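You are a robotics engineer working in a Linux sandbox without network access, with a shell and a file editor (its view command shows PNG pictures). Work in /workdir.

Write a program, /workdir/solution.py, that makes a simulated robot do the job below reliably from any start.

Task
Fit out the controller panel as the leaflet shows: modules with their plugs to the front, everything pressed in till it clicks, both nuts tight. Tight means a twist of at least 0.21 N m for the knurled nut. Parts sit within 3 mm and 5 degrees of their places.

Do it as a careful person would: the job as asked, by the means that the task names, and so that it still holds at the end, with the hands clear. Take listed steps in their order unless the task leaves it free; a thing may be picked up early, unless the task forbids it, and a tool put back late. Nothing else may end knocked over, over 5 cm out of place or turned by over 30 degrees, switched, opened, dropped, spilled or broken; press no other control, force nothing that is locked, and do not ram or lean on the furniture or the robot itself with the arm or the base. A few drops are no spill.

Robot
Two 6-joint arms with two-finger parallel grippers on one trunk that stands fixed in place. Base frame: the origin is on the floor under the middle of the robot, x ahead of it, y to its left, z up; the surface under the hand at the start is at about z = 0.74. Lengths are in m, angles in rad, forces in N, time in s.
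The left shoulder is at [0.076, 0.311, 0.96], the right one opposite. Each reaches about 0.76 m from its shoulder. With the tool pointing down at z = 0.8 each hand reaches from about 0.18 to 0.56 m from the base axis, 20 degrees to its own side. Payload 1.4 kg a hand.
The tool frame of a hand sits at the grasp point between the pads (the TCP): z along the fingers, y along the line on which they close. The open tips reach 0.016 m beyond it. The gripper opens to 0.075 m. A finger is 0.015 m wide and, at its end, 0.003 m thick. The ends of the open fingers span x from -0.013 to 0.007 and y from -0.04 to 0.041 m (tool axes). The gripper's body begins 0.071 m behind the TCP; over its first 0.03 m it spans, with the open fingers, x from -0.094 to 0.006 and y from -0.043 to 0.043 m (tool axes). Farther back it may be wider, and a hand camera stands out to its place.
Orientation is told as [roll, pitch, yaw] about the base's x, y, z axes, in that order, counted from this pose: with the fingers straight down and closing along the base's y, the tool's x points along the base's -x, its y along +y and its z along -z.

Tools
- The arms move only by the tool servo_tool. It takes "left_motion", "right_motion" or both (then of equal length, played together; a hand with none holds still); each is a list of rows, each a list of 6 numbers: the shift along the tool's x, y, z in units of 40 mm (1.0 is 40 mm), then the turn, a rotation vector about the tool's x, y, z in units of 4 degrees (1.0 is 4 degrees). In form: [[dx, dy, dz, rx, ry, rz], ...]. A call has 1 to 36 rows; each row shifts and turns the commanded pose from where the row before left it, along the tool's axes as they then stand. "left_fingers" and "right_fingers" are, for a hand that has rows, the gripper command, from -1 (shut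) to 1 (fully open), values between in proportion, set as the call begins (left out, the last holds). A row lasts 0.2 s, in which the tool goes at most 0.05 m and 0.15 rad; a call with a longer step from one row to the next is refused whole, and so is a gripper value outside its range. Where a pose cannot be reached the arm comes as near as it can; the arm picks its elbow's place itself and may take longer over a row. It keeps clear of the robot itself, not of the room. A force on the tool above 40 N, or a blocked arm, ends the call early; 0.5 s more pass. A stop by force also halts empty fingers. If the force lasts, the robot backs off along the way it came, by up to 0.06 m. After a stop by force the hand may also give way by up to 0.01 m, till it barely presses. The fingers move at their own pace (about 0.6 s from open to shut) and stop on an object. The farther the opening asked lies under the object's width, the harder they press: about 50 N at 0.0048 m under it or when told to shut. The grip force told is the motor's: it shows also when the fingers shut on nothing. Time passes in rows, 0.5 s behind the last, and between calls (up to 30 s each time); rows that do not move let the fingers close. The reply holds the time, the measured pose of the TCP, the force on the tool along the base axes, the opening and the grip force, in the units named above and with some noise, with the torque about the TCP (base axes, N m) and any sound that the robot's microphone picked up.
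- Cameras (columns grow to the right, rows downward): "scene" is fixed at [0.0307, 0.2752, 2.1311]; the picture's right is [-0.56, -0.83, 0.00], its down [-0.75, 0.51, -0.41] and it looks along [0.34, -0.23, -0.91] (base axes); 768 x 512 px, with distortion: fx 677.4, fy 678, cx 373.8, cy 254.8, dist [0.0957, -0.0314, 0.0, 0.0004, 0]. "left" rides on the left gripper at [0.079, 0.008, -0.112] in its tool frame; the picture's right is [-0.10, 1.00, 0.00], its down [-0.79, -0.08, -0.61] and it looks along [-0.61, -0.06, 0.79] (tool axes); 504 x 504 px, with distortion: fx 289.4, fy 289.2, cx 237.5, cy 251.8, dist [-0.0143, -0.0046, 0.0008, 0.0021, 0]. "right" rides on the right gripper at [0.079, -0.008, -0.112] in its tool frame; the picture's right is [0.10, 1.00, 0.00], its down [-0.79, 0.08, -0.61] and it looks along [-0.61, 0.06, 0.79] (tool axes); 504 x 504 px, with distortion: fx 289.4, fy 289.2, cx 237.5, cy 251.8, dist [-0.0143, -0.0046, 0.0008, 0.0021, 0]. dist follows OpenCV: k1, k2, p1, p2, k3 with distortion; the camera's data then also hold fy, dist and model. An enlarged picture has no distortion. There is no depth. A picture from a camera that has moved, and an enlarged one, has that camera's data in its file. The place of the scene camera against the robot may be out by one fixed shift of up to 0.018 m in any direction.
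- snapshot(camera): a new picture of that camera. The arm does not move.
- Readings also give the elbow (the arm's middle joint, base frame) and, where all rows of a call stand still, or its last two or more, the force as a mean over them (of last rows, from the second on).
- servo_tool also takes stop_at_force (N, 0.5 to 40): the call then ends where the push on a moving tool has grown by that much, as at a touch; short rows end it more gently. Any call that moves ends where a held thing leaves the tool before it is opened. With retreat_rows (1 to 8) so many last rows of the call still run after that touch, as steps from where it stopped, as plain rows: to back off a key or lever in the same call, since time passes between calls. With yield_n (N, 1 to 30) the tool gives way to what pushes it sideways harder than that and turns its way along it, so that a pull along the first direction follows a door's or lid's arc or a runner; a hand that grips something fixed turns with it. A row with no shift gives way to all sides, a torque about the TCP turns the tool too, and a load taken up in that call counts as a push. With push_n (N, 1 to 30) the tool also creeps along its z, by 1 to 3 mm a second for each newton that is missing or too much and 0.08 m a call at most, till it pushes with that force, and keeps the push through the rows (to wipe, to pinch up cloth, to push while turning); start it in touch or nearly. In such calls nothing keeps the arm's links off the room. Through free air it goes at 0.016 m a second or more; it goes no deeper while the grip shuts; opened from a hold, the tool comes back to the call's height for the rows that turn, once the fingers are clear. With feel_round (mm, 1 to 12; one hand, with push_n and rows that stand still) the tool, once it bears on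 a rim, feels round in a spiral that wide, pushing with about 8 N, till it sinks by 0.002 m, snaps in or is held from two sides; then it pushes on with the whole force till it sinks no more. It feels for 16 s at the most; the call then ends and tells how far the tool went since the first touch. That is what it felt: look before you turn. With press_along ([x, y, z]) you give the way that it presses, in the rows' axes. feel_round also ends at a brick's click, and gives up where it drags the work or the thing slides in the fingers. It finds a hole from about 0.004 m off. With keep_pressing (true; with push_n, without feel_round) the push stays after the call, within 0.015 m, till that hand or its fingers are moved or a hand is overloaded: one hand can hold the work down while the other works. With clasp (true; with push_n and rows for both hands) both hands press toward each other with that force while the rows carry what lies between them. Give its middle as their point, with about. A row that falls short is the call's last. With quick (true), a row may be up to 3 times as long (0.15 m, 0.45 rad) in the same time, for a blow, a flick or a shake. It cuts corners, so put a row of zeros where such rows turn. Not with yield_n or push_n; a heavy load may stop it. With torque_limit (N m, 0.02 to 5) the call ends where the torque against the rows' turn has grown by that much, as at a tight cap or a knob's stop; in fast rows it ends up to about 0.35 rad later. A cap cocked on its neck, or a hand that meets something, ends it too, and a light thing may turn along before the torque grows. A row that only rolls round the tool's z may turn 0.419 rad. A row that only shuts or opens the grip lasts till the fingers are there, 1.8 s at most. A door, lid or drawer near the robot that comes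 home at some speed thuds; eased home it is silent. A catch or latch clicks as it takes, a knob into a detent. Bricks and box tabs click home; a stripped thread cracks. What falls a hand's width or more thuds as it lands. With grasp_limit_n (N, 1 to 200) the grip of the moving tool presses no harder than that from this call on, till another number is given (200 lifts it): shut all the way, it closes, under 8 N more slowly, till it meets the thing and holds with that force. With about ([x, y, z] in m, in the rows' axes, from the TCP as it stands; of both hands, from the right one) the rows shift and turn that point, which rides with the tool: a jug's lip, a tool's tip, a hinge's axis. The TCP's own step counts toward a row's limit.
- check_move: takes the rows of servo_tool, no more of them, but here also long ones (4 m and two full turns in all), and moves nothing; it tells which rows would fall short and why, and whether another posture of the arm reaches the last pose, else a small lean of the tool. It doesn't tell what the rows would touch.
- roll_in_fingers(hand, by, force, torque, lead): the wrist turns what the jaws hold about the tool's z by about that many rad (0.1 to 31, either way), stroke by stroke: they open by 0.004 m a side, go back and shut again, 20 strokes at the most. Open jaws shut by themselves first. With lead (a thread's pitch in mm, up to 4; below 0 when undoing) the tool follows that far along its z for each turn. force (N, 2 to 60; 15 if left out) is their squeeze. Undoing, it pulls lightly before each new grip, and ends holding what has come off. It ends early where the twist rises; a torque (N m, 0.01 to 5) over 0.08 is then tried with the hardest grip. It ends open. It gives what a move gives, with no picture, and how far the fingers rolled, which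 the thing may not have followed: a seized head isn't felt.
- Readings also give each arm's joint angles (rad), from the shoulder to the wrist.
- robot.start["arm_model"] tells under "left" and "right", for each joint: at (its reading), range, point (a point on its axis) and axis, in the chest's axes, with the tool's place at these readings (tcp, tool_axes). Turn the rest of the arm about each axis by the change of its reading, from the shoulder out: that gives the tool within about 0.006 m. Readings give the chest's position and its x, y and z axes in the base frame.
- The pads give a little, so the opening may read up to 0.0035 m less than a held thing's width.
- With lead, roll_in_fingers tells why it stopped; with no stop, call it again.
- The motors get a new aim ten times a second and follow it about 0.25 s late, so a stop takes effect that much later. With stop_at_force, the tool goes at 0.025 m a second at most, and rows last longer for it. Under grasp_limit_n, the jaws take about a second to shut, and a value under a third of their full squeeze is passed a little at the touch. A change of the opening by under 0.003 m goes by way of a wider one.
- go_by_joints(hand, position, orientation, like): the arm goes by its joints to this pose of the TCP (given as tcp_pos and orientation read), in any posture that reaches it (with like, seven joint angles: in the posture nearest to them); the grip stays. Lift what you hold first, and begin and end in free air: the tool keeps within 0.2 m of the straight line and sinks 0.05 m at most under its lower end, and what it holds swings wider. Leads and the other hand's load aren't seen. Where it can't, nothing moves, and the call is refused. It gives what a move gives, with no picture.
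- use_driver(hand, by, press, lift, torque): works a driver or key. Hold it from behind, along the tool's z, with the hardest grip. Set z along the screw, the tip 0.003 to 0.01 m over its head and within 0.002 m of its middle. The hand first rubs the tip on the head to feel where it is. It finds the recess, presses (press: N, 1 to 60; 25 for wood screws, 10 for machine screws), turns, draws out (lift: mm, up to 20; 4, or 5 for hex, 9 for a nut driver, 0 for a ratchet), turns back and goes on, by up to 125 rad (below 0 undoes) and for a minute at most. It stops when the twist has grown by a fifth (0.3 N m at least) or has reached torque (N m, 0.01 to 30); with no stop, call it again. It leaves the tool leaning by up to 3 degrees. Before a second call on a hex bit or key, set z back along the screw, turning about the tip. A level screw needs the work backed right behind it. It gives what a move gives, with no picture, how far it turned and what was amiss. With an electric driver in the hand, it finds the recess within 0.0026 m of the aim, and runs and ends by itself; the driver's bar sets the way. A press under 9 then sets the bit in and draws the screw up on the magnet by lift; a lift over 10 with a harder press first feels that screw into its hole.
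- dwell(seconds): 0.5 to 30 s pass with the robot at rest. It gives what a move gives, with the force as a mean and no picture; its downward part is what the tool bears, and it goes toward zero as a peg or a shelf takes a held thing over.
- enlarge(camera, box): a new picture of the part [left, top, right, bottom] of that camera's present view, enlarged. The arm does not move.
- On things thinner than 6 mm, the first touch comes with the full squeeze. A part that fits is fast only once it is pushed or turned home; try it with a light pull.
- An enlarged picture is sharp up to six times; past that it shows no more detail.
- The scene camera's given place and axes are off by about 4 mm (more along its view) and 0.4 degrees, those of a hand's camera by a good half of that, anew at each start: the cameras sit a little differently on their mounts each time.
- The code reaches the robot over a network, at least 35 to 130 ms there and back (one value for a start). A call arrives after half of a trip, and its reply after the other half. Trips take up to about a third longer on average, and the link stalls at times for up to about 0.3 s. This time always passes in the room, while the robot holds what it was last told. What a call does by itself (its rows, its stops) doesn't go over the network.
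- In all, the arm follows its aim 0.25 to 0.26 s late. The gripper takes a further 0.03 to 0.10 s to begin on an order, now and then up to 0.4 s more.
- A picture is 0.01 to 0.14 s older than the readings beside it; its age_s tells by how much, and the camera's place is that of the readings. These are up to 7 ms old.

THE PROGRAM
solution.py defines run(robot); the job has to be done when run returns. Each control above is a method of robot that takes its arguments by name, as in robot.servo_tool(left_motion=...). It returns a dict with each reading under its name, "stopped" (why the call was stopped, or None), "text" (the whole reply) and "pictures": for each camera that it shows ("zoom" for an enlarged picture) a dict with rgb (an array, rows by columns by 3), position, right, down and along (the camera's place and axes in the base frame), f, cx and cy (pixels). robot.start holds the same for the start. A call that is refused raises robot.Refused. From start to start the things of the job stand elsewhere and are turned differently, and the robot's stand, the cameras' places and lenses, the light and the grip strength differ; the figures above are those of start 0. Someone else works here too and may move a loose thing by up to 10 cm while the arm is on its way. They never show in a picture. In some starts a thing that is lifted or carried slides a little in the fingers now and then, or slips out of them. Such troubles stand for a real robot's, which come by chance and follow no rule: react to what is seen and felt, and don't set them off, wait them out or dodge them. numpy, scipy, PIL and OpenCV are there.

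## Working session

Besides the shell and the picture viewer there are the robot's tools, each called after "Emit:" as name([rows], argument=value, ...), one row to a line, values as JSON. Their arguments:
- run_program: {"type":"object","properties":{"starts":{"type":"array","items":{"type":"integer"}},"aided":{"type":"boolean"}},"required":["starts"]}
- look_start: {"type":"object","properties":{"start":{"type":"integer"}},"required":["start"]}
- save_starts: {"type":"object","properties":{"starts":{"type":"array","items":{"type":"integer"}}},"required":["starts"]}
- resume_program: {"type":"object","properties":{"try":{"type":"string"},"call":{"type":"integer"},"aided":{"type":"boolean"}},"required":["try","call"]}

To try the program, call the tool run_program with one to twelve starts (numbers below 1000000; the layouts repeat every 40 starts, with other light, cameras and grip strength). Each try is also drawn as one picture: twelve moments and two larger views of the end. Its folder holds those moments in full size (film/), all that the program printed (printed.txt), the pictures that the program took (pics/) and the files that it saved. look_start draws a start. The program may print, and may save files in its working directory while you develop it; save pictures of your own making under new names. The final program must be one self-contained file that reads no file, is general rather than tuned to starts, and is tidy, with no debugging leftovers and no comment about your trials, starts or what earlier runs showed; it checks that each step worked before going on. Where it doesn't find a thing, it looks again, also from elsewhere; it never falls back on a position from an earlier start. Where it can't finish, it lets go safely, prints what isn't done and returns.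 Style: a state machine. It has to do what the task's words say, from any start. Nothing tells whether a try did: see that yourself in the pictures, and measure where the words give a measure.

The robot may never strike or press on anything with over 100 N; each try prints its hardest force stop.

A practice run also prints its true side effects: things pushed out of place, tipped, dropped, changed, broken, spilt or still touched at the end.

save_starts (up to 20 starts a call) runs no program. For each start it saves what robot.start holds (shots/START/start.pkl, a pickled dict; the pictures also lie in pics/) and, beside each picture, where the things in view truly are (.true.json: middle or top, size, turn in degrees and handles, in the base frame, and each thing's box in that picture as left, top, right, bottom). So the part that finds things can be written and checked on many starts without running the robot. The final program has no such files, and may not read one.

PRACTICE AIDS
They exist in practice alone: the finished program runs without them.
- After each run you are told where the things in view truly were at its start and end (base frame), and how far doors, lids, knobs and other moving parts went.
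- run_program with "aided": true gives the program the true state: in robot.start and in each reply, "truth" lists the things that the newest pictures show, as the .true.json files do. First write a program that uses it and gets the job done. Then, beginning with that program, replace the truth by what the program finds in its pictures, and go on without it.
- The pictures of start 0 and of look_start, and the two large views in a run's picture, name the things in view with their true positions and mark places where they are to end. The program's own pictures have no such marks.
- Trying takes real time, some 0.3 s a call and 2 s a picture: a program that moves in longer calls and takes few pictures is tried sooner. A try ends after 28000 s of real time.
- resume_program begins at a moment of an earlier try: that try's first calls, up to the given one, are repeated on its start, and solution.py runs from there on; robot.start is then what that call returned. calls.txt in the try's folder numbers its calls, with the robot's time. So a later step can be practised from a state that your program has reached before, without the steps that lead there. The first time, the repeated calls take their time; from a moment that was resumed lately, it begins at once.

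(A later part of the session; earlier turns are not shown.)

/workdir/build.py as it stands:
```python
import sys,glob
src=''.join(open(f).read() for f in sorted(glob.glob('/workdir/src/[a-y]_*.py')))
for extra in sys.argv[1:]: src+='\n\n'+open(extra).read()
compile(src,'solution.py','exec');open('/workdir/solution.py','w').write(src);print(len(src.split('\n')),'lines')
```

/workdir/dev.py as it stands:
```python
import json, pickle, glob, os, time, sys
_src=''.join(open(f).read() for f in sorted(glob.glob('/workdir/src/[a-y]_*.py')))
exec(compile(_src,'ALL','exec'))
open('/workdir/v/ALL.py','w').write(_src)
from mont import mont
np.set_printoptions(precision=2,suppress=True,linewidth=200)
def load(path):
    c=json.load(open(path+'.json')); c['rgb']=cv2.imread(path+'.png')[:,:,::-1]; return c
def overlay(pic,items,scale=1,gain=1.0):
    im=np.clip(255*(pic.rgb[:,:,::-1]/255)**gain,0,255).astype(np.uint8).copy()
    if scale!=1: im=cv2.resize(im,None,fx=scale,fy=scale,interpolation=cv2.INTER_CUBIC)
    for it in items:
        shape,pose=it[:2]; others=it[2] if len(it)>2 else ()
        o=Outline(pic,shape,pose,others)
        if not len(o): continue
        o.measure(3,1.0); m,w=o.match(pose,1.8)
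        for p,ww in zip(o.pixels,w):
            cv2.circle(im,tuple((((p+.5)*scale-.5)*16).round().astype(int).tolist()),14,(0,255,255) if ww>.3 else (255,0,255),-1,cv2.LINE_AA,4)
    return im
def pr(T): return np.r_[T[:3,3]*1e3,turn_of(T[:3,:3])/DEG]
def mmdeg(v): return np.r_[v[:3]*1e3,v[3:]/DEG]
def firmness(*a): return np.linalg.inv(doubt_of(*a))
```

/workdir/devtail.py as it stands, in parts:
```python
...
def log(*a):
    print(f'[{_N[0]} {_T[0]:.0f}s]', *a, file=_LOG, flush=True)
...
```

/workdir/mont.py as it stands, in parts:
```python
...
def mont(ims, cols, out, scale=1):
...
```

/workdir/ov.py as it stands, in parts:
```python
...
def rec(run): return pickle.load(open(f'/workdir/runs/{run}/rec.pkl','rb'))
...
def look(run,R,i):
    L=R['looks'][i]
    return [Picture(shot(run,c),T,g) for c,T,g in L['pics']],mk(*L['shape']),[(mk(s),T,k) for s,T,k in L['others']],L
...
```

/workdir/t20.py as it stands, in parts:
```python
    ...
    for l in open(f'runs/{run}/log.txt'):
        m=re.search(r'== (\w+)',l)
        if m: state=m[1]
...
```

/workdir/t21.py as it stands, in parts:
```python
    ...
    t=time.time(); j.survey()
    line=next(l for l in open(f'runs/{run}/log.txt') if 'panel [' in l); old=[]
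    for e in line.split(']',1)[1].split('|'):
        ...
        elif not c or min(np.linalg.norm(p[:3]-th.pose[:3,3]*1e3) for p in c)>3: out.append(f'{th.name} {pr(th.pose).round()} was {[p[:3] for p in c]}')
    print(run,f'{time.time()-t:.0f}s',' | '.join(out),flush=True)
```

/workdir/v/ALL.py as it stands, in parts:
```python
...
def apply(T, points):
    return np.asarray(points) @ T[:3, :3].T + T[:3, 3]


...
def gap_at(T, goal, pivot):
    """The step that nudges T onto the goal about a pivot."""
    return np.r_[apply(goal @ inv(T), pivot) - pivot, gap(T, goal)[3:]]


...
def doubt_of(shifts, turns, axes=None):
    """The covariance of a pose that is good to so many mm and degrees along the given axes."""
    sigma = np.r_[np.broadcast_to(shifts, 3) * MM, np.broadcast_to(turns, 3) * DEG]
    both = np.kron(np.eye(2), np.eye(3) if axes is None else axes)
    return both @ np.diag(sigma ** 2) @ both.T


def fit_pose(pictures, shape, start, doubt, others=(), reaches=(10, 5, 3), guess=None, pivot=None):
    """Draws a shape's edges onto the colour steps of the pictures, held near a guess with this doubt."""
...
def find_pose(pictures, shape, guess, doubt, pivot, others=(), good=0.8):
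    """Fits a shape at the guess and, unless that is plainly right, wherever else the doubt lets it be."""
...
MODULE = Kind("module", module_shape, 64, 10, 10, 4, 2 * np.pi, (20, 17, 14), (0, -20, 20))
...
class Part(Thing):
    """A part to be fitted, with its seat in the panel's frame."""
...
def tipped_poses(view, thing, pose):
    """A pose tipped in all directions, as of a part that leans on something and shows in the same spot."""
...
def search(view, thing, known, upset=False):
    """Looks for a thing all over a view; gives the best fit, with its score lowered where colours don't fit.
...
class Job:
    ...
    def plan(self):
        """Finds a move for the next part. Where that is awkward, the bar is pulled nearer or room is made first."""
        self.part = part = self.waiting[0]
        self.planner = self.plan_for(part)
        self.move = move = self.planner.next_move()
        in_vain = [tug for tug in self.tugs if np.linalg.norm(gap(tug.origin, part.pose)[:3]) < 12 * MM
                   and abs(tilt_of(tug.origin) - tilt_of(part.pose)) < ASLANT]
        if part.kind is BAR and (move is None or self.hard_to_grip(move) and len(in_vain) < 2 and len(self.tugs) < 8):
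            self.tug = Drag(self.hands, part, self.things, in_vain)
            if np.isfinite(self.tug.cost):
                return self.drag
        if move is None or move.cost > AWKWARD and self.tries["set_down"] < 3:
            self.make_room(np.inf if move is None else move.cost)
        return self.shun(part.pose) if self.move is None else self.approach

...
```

View /workdir/v/a.png

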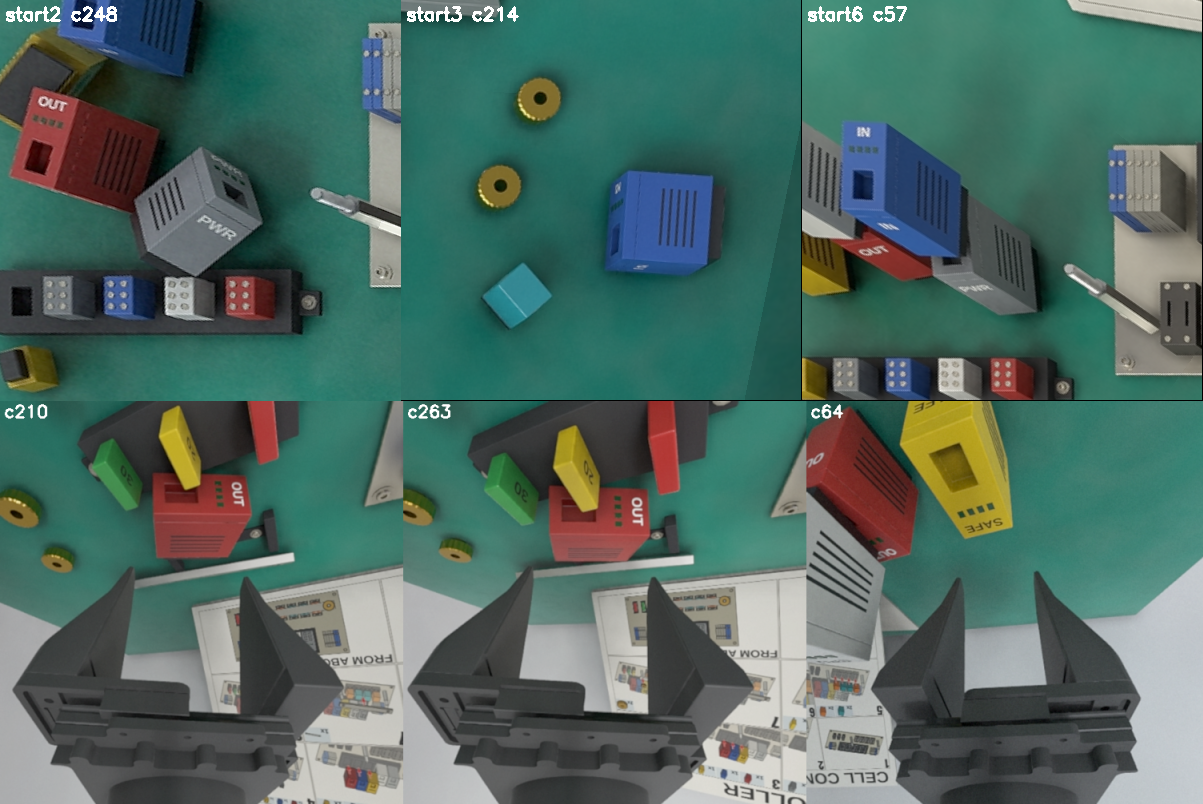

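```bash
cd /workdir && cat > t22.py <<'E'
"""tipped fits on failed approach looks"""
from ov import *
import re,types
ims=[]
for run in sys.argv[1:]:
    R=rec(run); state=None; last=None
    for l in open(f'runs/{run}/log.txt'):
        m=re.search(r'== (\w+)',l)
        if m: state=m[1]
        m=re.search(r'fit#(\d+) (\w+) module (0\.[0-5]\d)',l)
        if m and state=='approach' and float(m[3])<.55:
            pics,S,O,L=look(run,R,int(m[1])); th=Part(MODULE,m[2],None,0,0,0)
            if last is not None and np.allclose(last,L['guess'],atol=.002): continue
            last=L['guess']; t=time.time(); mid=apply(last,S.solids[0][2].mean(0))
            eye=types.SimpleNamespace(eye=pics[0].eye)
            starts=[last]+list(tipped_poses(eye,th,last))
            fits=[find_pose(pics,S,p,doubt_of(8,10),apply(p,S.solids[0][2].mean(0)),O,good=0 if i else .8) for i,p in enumerate(starts)]
            fits=[fit_pose(pics,S,f.pose,doubt_of(8,10),O,(14,8,4,3),pivot=apply(f.pose,S.solids[0][2].mean(0))) for f in fits]
            b=max(fits,key=lambda f:f.count*(f.score-.5))
            print(run,m[1],m[2],m[3],'->',f'{b.score:.2f}/{b.count}',fits.index(b),f'first {fits[0].score:.2f}',mmdeg(gap_at(last,b.pose,mid)).round(),f'{time.time()-t:.0f}s')
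            im=overlay(pics[0],[(S,b.pose,O)],.6,.8); cv2.putText(im,f'{run[:3]}:{run[9:]}:{m[1]} {b.score:.2f}',(3,15),0,.5,(255,255,255),1); ims.append(im[:220])
mont(ims[:20],5,'/workdir/v/a.png',1)
E
python t22.py 022_start{2,3,6,15} 021_start{2,3,6,10,15} 019_start3
```

```text
022_start3 44 red 0.49 -> 0.69/67 11 first 0.62 [ -1.   5.   2. -15. -11.   0.] 1s
022_start3 59 red 0.48 -> 0.84/82 5 first 0.68 [-1.  0.  8. -0. 13. -2.] 1s
022_start6 14 white 0.04 -> 0.04/22 13 first 0.05 [-10.  -2.   8.   1. -17.  -0.] 1s
022_start6 23 blue 0.03 -> 0.02/25 12 first 0.05 [ -7.   4.   8. -26. -25.   0.] 1s
022_start6 26 white 0.04 -> 0.18/43 5 first 0.05 [-8. -3. 11. -5. 19.  5.] 1s
022_start6 31 blue 0.09 -> 0.33/44 4 first 0.14 [-3. -5. -6. 20. 29.  3.] 1s
022_start6 34 blue 0.45 -> 0.56/30 10 first 0.47 [ -3.   7.  -7. -31.  20.  -3.] 1s
022_start6 36 white 0.10 -> 0.18/43 6 first 0.20 [-20.  -1.  16.   1.  35.   3.] 1s
022_start6 39 blue 0.22 -> 0.06/23 9 first 0.17 [-12.   4.   4. -17.   2.   2.] 1s
022_start6 67 blue 0.36 -> 0.56/65 0 first 0.56 [ 1.  5.  7. -2. 19. -3.] 1s
021_start2 36 grey 0.44 -> 0.74/110 10 first 0.45 [  1.  -0.  -3. -54.  13.   3.] 1s
021_start2 38 grey 0.44 -> 0.60/69 0 first 0.60 [ 25.   3.  -2. -30.  -9.   4.] 1s
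021_start2 40 grey 0.45 -> 0.54/100 13 first 0.54 [-11. -11.  10.   7. -23.  -5.] 1s
021_start2 42 grey 0.47 -> 0.55/82 0 first 0.55 [ -2.   4.   3. -12. -11.   5.] 1s
021_start2 44 grey 0.53 -> 0.59/101 9 first 0.59 [  3.  -2.   6. -10.   2.   8.] 1s
021_start2 49 red 0.51 -> 0.72/81 4 first 0.55 [-6.  3. 13. 24. 26. 11.] 1s
021_start6 14 yellow 0.09 -> 0.32/97 0 first 0.32 [ -9.  25. -19. -11. -10.  -1.] 1s
021_start6 29 red 0.02 -> 0.02/59 3 first 0.06 [-15.  -2.   7.  11.  12.   2.] 1s
021_start10 75 yellow 0.54 -> 0.68/75 11 first 0.67 [ 1. -2. -7. -3. -4. -1.] 1s
021_start15 20 red 0.32 -> 0.34/63 4 first 0.18 [-19.   1.   8.   5.  26.   1.] 1s
019_start3 11 grey 0.40 -> 0.63/95 0 first 0.63 [-4. -9.  2. -1.  5. 18.] 1s
019_start3 17 grey 0.45 -> 0.57/103 6 first 0.52 [  1.  -3.   1. -13.  31.  -7.] 1s
019_start3 20 grey 0.43 -> 0.59/87 4 first 0.58 [-9.  4. 14. 12. 31.  0.] 1s
019_start3 22 grey 0.38 -> 0.58/95 0 first 0.58 [-1. -9. 13. -9.  7. 14.] 1s
019_start3 24 grey 0.35 -> 0.47/72 0 first 0.47 [-6. -8. 18.  8.  1.  5.] 1s
019_start3 26 grey 0.39 -> 0.55/113 0 first 0.55 [-0. -6. 14. -5.  8. 18.] 1s
019_start3 28 grey 0.43 -> 0.60/76 0 first 0.60 [ 2.  4. -5. -7.  9. 15.] 1s
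019_start3 30 grey 0.34 -> 0.45/87 0 first 0.45 [-1. -8. 17.  8. -3.  7.] 1s
019_start3 34 grey 0.36 -> 0.47/113 4 first 0.42 [ 5. 12. 19. 20. 35. -4.] 1s
019_start3 67 yellow 0.31 -> 0.48/89 0 first 0.48 [ 25. -12.  17.   0.   6.   7.] 1s
```

View /workdir/v/a.png

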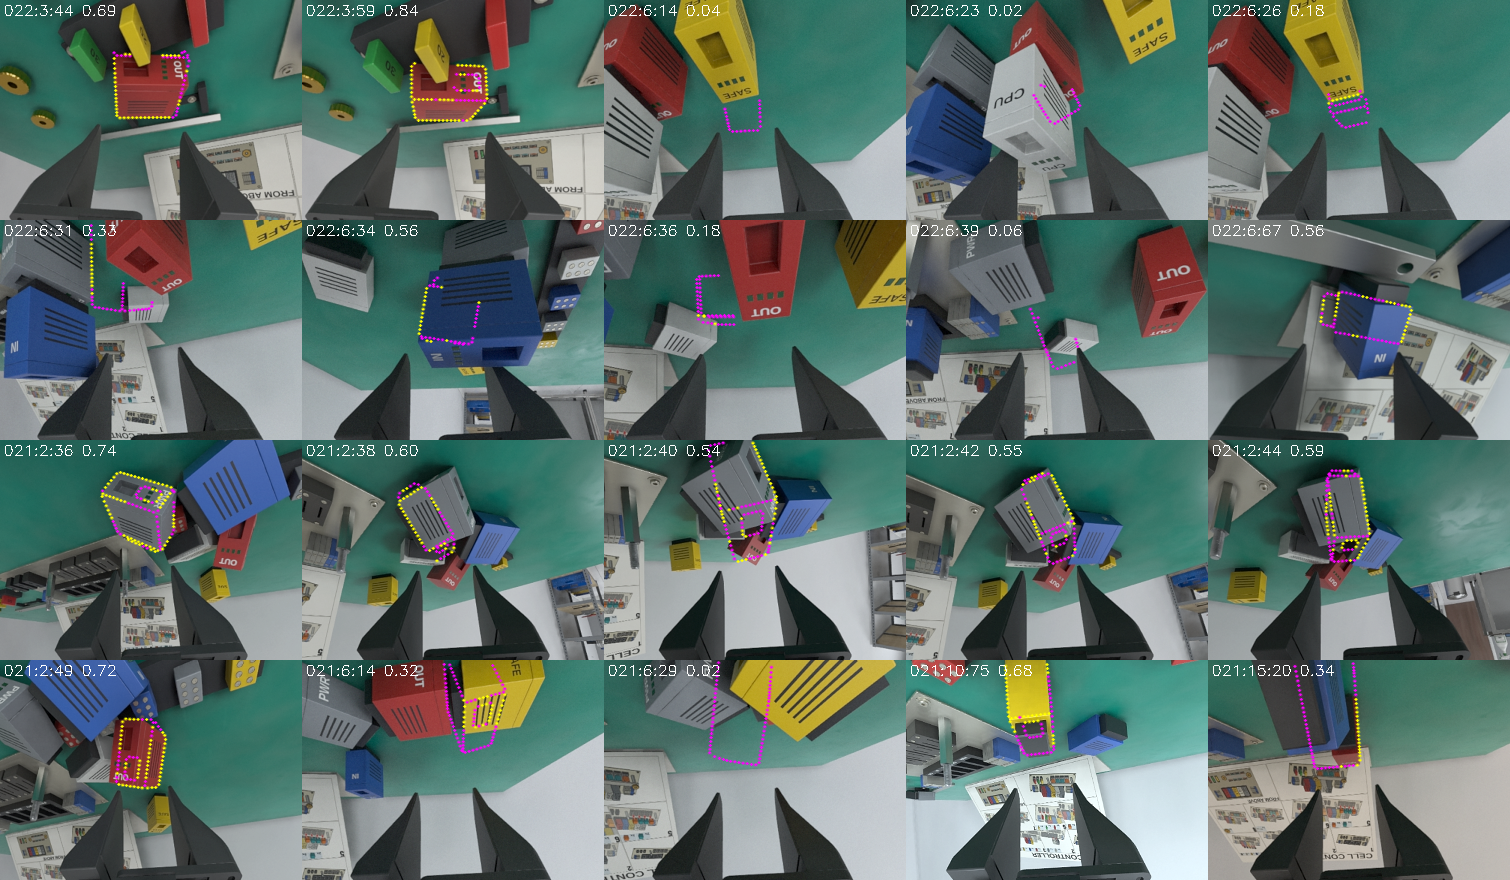

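```bash
cd /workdir && ls && cat plan.py && cat starts.py | head -30 && cat devtail.py && wc -l src/*
```

```text
an10.py
an11.py
an12.py
an13.py
an14.py
an15.py
an16.py
an17.py
an18.py
an19.py
an2.py
an20.py
an21.py
an22.py
an23.py
an24.py
an25.py
an26.py
an3.py
an4.py
an5.py
an6.py
an7.py
an8.py
an9.py
ana1.py
at1.py
at2.py
at3.py
at4.py
at5.py
at6.py
ba0.py
ba1.py
ba2.py
ba3.py
bal.py
build.py
d1.py
dev.py
devtail.py
e1.py
e2.py
e3.py
e4.py
ed.py
fake.py
feas.py
fing0.py
fing1.py
kin.py
lg.sh
lib0.py
lib1.py
mont.py
nv.py
ov.py
p1.py
pics
plan.py
plan_f.py
plan_keep.py
plan_toss.py
plot.py
pm0.py
pm1.py
pm2.py
pm3.py
pw.py
q1.py
q10.py
q11.py
q12.py
q2.py
q3.py
q4.py
q5.py
q6.py
q7.py
q8.py
q9.py
raw.py
runs
sd0.py
sd1.py
sd2.py
seq.py
shots
show.sh
sid.py
sid2.py
solution.py
src
src_011
src_013
src_014
src_016
src_017
src_018
src_019
src_020
src_021
start0
starts.py
sv.py
sv2.py
t1.py
t10.py
t11.py
t12.py
t13.py
t14.py
t15.py
t16.py
t17.py
t18.py
t19.py
t2.py
t20.py
t21.py
t22.py
t3.py
t4.py
t5.py
t6.py
t7.py
t8.py
t9.py
tb.py
tp.py
ts.py
v
x1.py
x2.py
x3.py
xcommon.py
_NU = [18, 19]
_PLAN = {2: [0, 2], 3: [3, 4], 6: [1, 3], 15: [0, 4], 17: _NU, 18: _NU, 19: [18], 0: _NU, 5: [18], 9: [17], 13: [17], 12: [17]}
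_TOSS = set(_PLAN); _DROPS = set(); _SEED = 7
_STARTS = {0: [0.0307, 0.2752, 2.1311], 1: [0.0615, 0.8863, 1.78], 2: [0.2545, -0.5245, 1.6951], 3: [0.2145, 0.0134, 1.8436], 4: [0.3161, 0.5757, 1.6531], 5: [0.2686, 0.6819, 1.5719], 6: [0.0708, -0.489, 1.6395], 7: [0.276, -0.2013, 1.8475], 8: [0.3165, 0.712, 1.5427], 9: [0.1974, 0.1722, 1.8273], 10: [0.117, 0.8942, 1.8165], 11: [0.1326, 0.9152, 1.7886], 12: [0.3328, -0.6984, 1.4596], 13: [0.1785, 0.0387, 1.8306], 14: [0.2329, -0.5054, 1.6965], 15: [0.0621, 0.2636, 2.142], 16: [0.2724, -0.0146, 1.8644], 17: [0.2678, 0.778, 1.4493], 18: [0.1345, -0.4932, 1.6674], 19: [0.303, -0.0007, 1.8694]}


# ======== development instrumentation (not part of the final program)
import pickle as _pickle, time as _time, traceback as _tb
_LOG = open('log.txt', 'w'); _REC = []; _N = [0]; _T = [0.0]; _LOOKS = []
np.set_printoptions(precision=1, suppress=True, linewidth=220)
def log(*a):
    print(f'[{_N[0]} {_T[0]:.0f}s]', *a, file=_LOG, flush=True)
def md(v): return np.r_[v[:3] * 1e3, v[3:] / DEG]
def pr(T): return np.r_[T[:3, 3] * 1e3, turn_of(T[:3, :3]) / DEG]
_STD = ('t:', 'left_', 'right_', 'chest ', 'left joints', 'right joints')
class Spy:
    def __init__(s, robot): s._r = robot; s.start = robot.start; s.Refused = robot.Refused
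    def __getattr__(s, name):
        def call(**k):
            r = getattr(s._r, name)(**k); _N[0] += 1; _T[0] = r.get('t', _T[0])
            for shot in r.get('pictures', {}).values(): shot['call'] = _N[0]
            _REC.append((name, k, {a: b if a != 'pictures' else {c: {e: f for e, f in d.items() if e != 'rgb'} for c, d in b.items()} for a, b in r.items()}))
            extra = [l for l in r['text'].split('\n') if l and not l.startswith(_STD + ('stops so far',))]
            if (extra and name not in ('snapshot', 'enlarge')) or r['stopped']: log('   >>', name, r['stopped'], ' | '.join(extra)[:400])
            return r
        return call
_pinit = Picture.__init__
def _pi(self, shot, *a, **k):
    _pinit(self, shot, *a, **k); self.call = shot.get('call', 0)
Picture.__init__ = _pi
_find = find_pose
def find_pose(pictures, shape, guess, doubt, pivot, others=(), **k):
    t = _time.process_time(); f = _find(pictures, shape, guess, doubt, pivot, others, **k)
    name = next((th.name for th in _THINGS if th.shape is shape), '?')
    own = apply(inv(guess), pivot)
    log(f'   fit#{len(_LOOKS)} {name} {f.score:.2f}/{f.count} d', md(np.r_[apply(f.pose, own) - pivot, gap(guess, f.pose)[3:]]), 'prior', md(np.sqrt(np.diag(doubt))), 'post', md(np.sqrt(np.diag(f.doubt))) if f.doubt is not None else None, f'{_time.process_time() - t:.1f}s')
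    _LOOKS.append(dict(name=name, pics=[(p.call, p.pose.copy(), p.grain) for p in pictures], shape=(shape.solids, shape.edges), guess=guess, doubt=doubt, pivot=pivot, pose=f.pose, score=f.score, post=f.doubt, others=[(o.solids, T, s) for o, T, s in others]))
    return f
_correct = Arm.correct; _FIX = []
def _co(self, thing, fit, point):
    _FIX.append(dict(side=self.side, name=thing.name, q=self.q.copy(), sense=self.sense.copy(), seen=inv(self.pose) @ fit.pose, pose=thing.pose.copy(), post=fit.doubt, point=point, call=_N[0], aim=self.aim.copy()))
    return _correct(self, thing, fit, point)
Arm.correct = _co
_THINGS = []
_hinit = Hand.__init__
def _hi(self, robot, side, things):
    global _THINGS
    _THINGS = things; _hinit(self, robot, side, things)
Hand.__init__ = _hi
def _desc(m, part):
    if m is None: return 'NONE'
    G = m.target @ m.held; lean = np.degrees(np.arccos(-G[2, 2])); hd = lambda T: np.degrees(np.arctan2(-T[0, 1], T[1, 1]))
    tip = apply(m.held, FINGER_TIP * MM) / MM
    return (f"{m.hand.side} lean {lean:.0f} " + (f"from {hd(part.pose @ m.entry):.0f} " if part.pose is not None else '') + f"to {hd(G):.0f} tip {tip.round(0)} skew {np.degrees(np.linalg.norm(gap(m.entry, m.held)[3:])):.0f} "
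            + (f'seat dz {(m.target[2, 3] - part.goal[2, 3]) / MM:.0f}' if np.linalg.norm(m.target[:2, 3] - part.goal[:2, 3]) < .01 else f'stand {pr(m.target)}') + f' cost {m.cost:.1f}')
def _wrap(name):
    inner = getattr(Job, name)
    def state(self):
        log(f'== {name}', self.part.name if self.part else ''); _STATE[:] = self, name
        t = _time.process_time(); nxt = inner(self); h = self.hand
        if name in ('survey', 'find', 'tour', 'look_around'):
            log('   ', ' | '.join(f'{th.name} {None if th.pose is None else pr(th.pose).round(0)}' for th in self.things if name == 'survey' or th is self.part or th.pose is None))
        if name in ('plan', 'carry'): log('   ', self.part.name, _desc(self.move, self.part))
        if nxt == self.drag: log('    tug', self.tug.hand.side, 'tool', pr(self.tug.tool), 'hooked', self.tug.hooked, 'spot', self.tug.spot * 1e3, 'way', self.tug.way * 1e3, 'cost', round(self.tug.cost, 1), 'bar', pr(self.part.pose))
        if name in ('fitted', 'calibrate'): log('    errors', *[(a.side[0], (a.offsets(a.q, 0.) * 1e3).round(), (a.errors[18:] * 1e3).round()) for a in self.hands])
        if name == 'drag' and self.part.pose is not None: log('    bar now', pr(self.part.pose))
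        if name == 'land' and self.miss is not None: log('    miss', md(self.miss), 'F', h.reading('wrist_force'))
        if name == 'push': log('    read', md(self.part.off_seat(h.pose @ h.hold)))
        if name == 'push' and h.heard('snap'): h.load_in_place()
        if name == 'regrip' and h.load: log('    regripped', round(h.opening, 1), 'depth', round(64 - apply(inv(h.hold), PAD * MM)[:, 2].min() * 1e3, 1), 'miss', md(self.miss))
        if name == 'pick' and h.load: log('    opening', round(h.opening, 1), 'hold vs plan', pr(self.move.held @ h.hold))
        if name in ('screw', 'reach_nut') and self.heights: log('    height', round(self.heights[-1], 2), 'start err', md(gap(self.strokes.start(self.heights[-1]), h.pose)))
        if name == 'check' and self.part.pose is not None: log('    off seat', md(self.part.off_seat(self.part.pose)))
        if _time.process_time() - t > 4: log(f'    cpu {_time.process_time() - t:.0f}s')
        if _T[0] > _LIMIT[0]: raise SystemExit
        return nxt
    state.__name__ = name; setattr(Job, name, state)
_finish = Job.finish
def _skip(self):
    if not self.waiting or self.panel.pose is None or not _SKIP: return _finish(self)
    log('!!!! GIVING UP on', self.waiting[0].name); print('gave up on', self.waiting[0].name)
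    self.tries.clear(); h = self.hand
    if h is not None:
        with contextlib.suppress(Trouble):
            if h.load: self.set_down()
        with contextlib.suppress(Trouble):
            h.load = None; h.send(h.q + h.lag[:, 0], min(h.opening + 12, 75), grasp_limit_n=200); h.glide([h.aloft(raised(h.pose, .03))], .5)
    p = self.waiting.pop(0)
    self.waiting[:] = [o for o in self.waiting if not (p.kind is MODULE and o.kind is PLUG and o.colour == p.colour)]
    return self.choose
_skip.__name__ = 'finish'; Job.finish = _skip
for _n, _f in list(vars(Job).items()):
    if callable(_f) and getattr(_f, '__code__', None) is not None and _f.__code__.co_argcount == 1 and _n not in ('run', 'scene_view', 'measure_nut', 'way_home') and not _n.startswith('_'): _wrap(_n)
_search = search
def search(view, thing, known, upset=False):
    f = _search(view, thing, known, upset); log(f'   search {thing.name} {f.score:.2f}', *([] if f.pose is None or not upset else [f.count, (f.pose[:3, 3] * 1e3).round(), 'up', (f.pose[2, :3] * 100).round()])); return f
_lip = Hand.load_in_place
def _li(self):
    p = _lip(self); log('    in place', None if p is None else md(self.load.off_seat(p))); return p
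Hand.load_in_place = _li
_tight = Strokes.tighten
def _ti(self):
    h = self.hand; n = len(_REC); ok = _tight(self); s = h.side
    log('    tighten', round(ok, 2), 'head', [round(np.degrees(r[s + '_orientation'][2]), 1) for _, _, r in _REC[n:]], 'open', [round(r[s + '_opening'] * 1e3, 1) for _, _, r in _REC[n:]], 'Tz', [r[s + '_wrist_torque'][2] for _, _, r in _REC[n:]]); return ok
Strokes.tighten = _ti
_dp = Descent.press
def _pp(self, force, step, steer=(0, 0), wiggle=0.0, twist=0.0):
    h = self.hand; a = h.pose; _dp(self, force, step, steer, wiggle, twist)
    W = np.linalg.solve(h.chain.jacobian(h.q, self.point).T, (h.aim - h.q - self.lead) * STIFFNESS)
    log(f'    pressed {h.side[0]} lean {np.degrees(np.arccos(-a[2, 2])):.0f} asked {force:.1f} step', np.asarray(step) * 1e3, 'got', W[:3], 'moved', md(gap(a, h.pose)))
Descent.press = _pp
_sh = Job.still_home
def _shm(self, part):
    ok = _sh(self, part); log('    still home', part.name, ok, None if part.pose is None else md(part.off_seat(part.pose))); return ok
Job.still_home = _shm
_sc = Hand.sight_closely
def _scl(self, part, picture):
    a = part.pose; ok = _sc(self, part, picture)
    if np.linalg.norm(gap(a, part.pose)[3:]) > .5: log('    ATTITUDE changed', md(gap(a, part.pose)))
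    return ok
Hand.sight_closely = _scl
_tr = Trouble.__init__
def _tro(self, *a): _tr(self, *a); log('    TROUBLE', *a)
Trouble.__init__ = _tro
_LIMIT = [620]; _SKIP = True
def _start_number(robot):
    p = np.array(robot.start['pictures']['scene']['position'])
    return next((n for n, q in _STARTS.items() if np.linalg.norm(p - q) < 1e-3), None)
_survey = Job.calibrate
def _sv(self):
    nxt = _survey(self); n = _start_number(self.robot); keep = _PLAN.get(n)
    if keep is not None and len(self.waiting) == 20: self.waiting[:] = [self.waiting[i] for i in keep]
    return nxt
_sv.__name__ = 'calibrate'; Job.calibrate = _sv
_run = run
def run(robot):
    try: _run(Spy(robot))
    except SystemExit: print('dev time limit')
    except Exception: log(_tb.format_exc()); print(_tb.format_exc()[-600:])
    finally: _pickle.dump(dict(start={a: b for a, b in robot.start.items() if a != 'pictures'}, rec=_REC, looks=_LOOKS, fix=_FIX), open('rec.pkl', 'wb'))
# ---- deliberate drops (practice only)
_DROPPED = set(); _STATE = [None, None]
_hsend = Hand.send
def _ds(self, aims, opening=None, still=0, **k):
    job, state = _STATE; aims = np.array(aims).reshape(-1, 6)
    if self.load and job is not None and _DROPS and _start_number(job.robot) in _DROPS and id(self.load) not in _DROPPED and len(aims) > 3:
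        rng = np.random.default_rng(_start_number(job.robot) * 100 + job.parts.index(self.load) + _SEED)
        where = 'pick' if rng.random() < .45 else 'later'
        if state == 'pick' and where == 'pick' or state in ('hover', 'set_down'):
            _DROPPED.add(id(self.load)); n = max(1, int(len(aims) * (rng.uniform(.4, 1) if state == 'pick' else rng.uniform(.15, .6))))
            Arm.send(self, aims[:n]); log('    DROP', self.load.name, state, pr(self.pose @ self.hold))
            Arm.send(self, aims[n - 1], self.opening + 3.5, still=1)
            return _hsend(self, aims[n - 1], 0, still=3)
    return _hsend(self, aims, opening, still, **k)
Hand.send = _ds
# ---- toss practice: every part that is ready to go to its seat is dropped again somewhere
_TOSS = globals().get('_TOSS', set()); _TOSSED = [0]
_carry = Job.carry
def _toss(self):
    nxt = _carry(self); n = _start_number(self.robot)
    if n not in _TOSS or nxt != self.hover: return nxt
    h, part = self.hand, self.part; _TOSSED[0] += 1; rng = np.random.default_rng(n * 1000 + _TOSSED[0] + _SEED)
    log('    TOSS-OK', part.name, dict(self.tries)); self.tries.clear(); self.failures.clear(); self.tugs.clear()
    want = rng.choice([0, 90, 90, 130]) * (part.kind is NUT); best = None; here = h.pose
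    near = [t for t in self.fixtures + [self.panel] if t.pose is not None and t.pose[1, 3] * h.way > -.1]
    for k in range(400):
        xy = np.array([rng.uniform(.42, .7), h.way * rng.uniform(.15, .38)])
        if part.kind is MODULE and rng.random() < .7:
            t = near[rng.integers(len(near))]; xy = apply(t.pose, t.shape.skin[rng.integers(len(t.shape.skin))])[:2] + rng.normal(0, .012, 2)
            if xy[1] * h.way < .14: continue
        out = xy - h.chain.points[0, :2]
        T = frame((*xy, TABLE_Z + rng.uniform(.13, .16) if part.kind is MODULE else TABLE_Z + rng.uniform(.05, .13))) @ leaning(np.arctan2(out[1], out[0]) + rng.uniform(-.6, .6), rng.uniform(-50, 65) * DEG if want else np.arctan2(-here[2, 0], -here[2, 2]) + rng.normal(0, .1))
        if want: T = T @ yawed(rng.uniform(-1.5, 1.5))
        if not np.isfinite(strain(h, T[None], 45, self.planner.terrain))[0] or h.slack(T) < .15: continue
        c = abs(tilt_of(T @ h.hold) / DEG - want) * (want > 0)
        if best is None or c < best[0]: best = c, T
    h.travel(best[1]); log('    DROP', part.name, pr(h.pose @ h.hold), 'tilt', round(tilt_of(h.pose @ h.hold) / DEG))
    Arm.send(h, h.aim, h.opening + 3.5, still=1)
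    if len(self.waiting) > 1 and part.kind is MODULE: self.waiting.append(self.waiting.pop(0))
    _hsend(h, h.aim, 0, still=3)
_toss.__name__ = 'carry'; Job.carry = _toss
   125 src/a_geo.py
   365 src/b_vis.py
   262 src/c_parts.py
   288 src/d_arm.py
   341 src/e_hand.py
   215 src/f_find.py
   379 src/g_plan.py
   718 src/h_job.py
  2693 total
```

```bash
cd /workdir && cp -r src src_022 && cat > plan.py <<'E'
_PLAN = {}; _TOSS = set(); _DROPS = set(); _SEED = 0
E
sed -i 's/_LIMIT = \[620\]/_LIMIT = [2700]/' devtail.py && python build.py starts.py plan.py devtail.py && timeout 500 python fake.py 2>&1 | tail -15
```

```text
2879 lines
gave up on brass nut
gave up on brass nut
The panel is fitted out.
[1625 2336s] !!!! GIVING UP on brass nut
[1627 2339s] == choose brass nut
[1627 2339s] == finish brass nut
```

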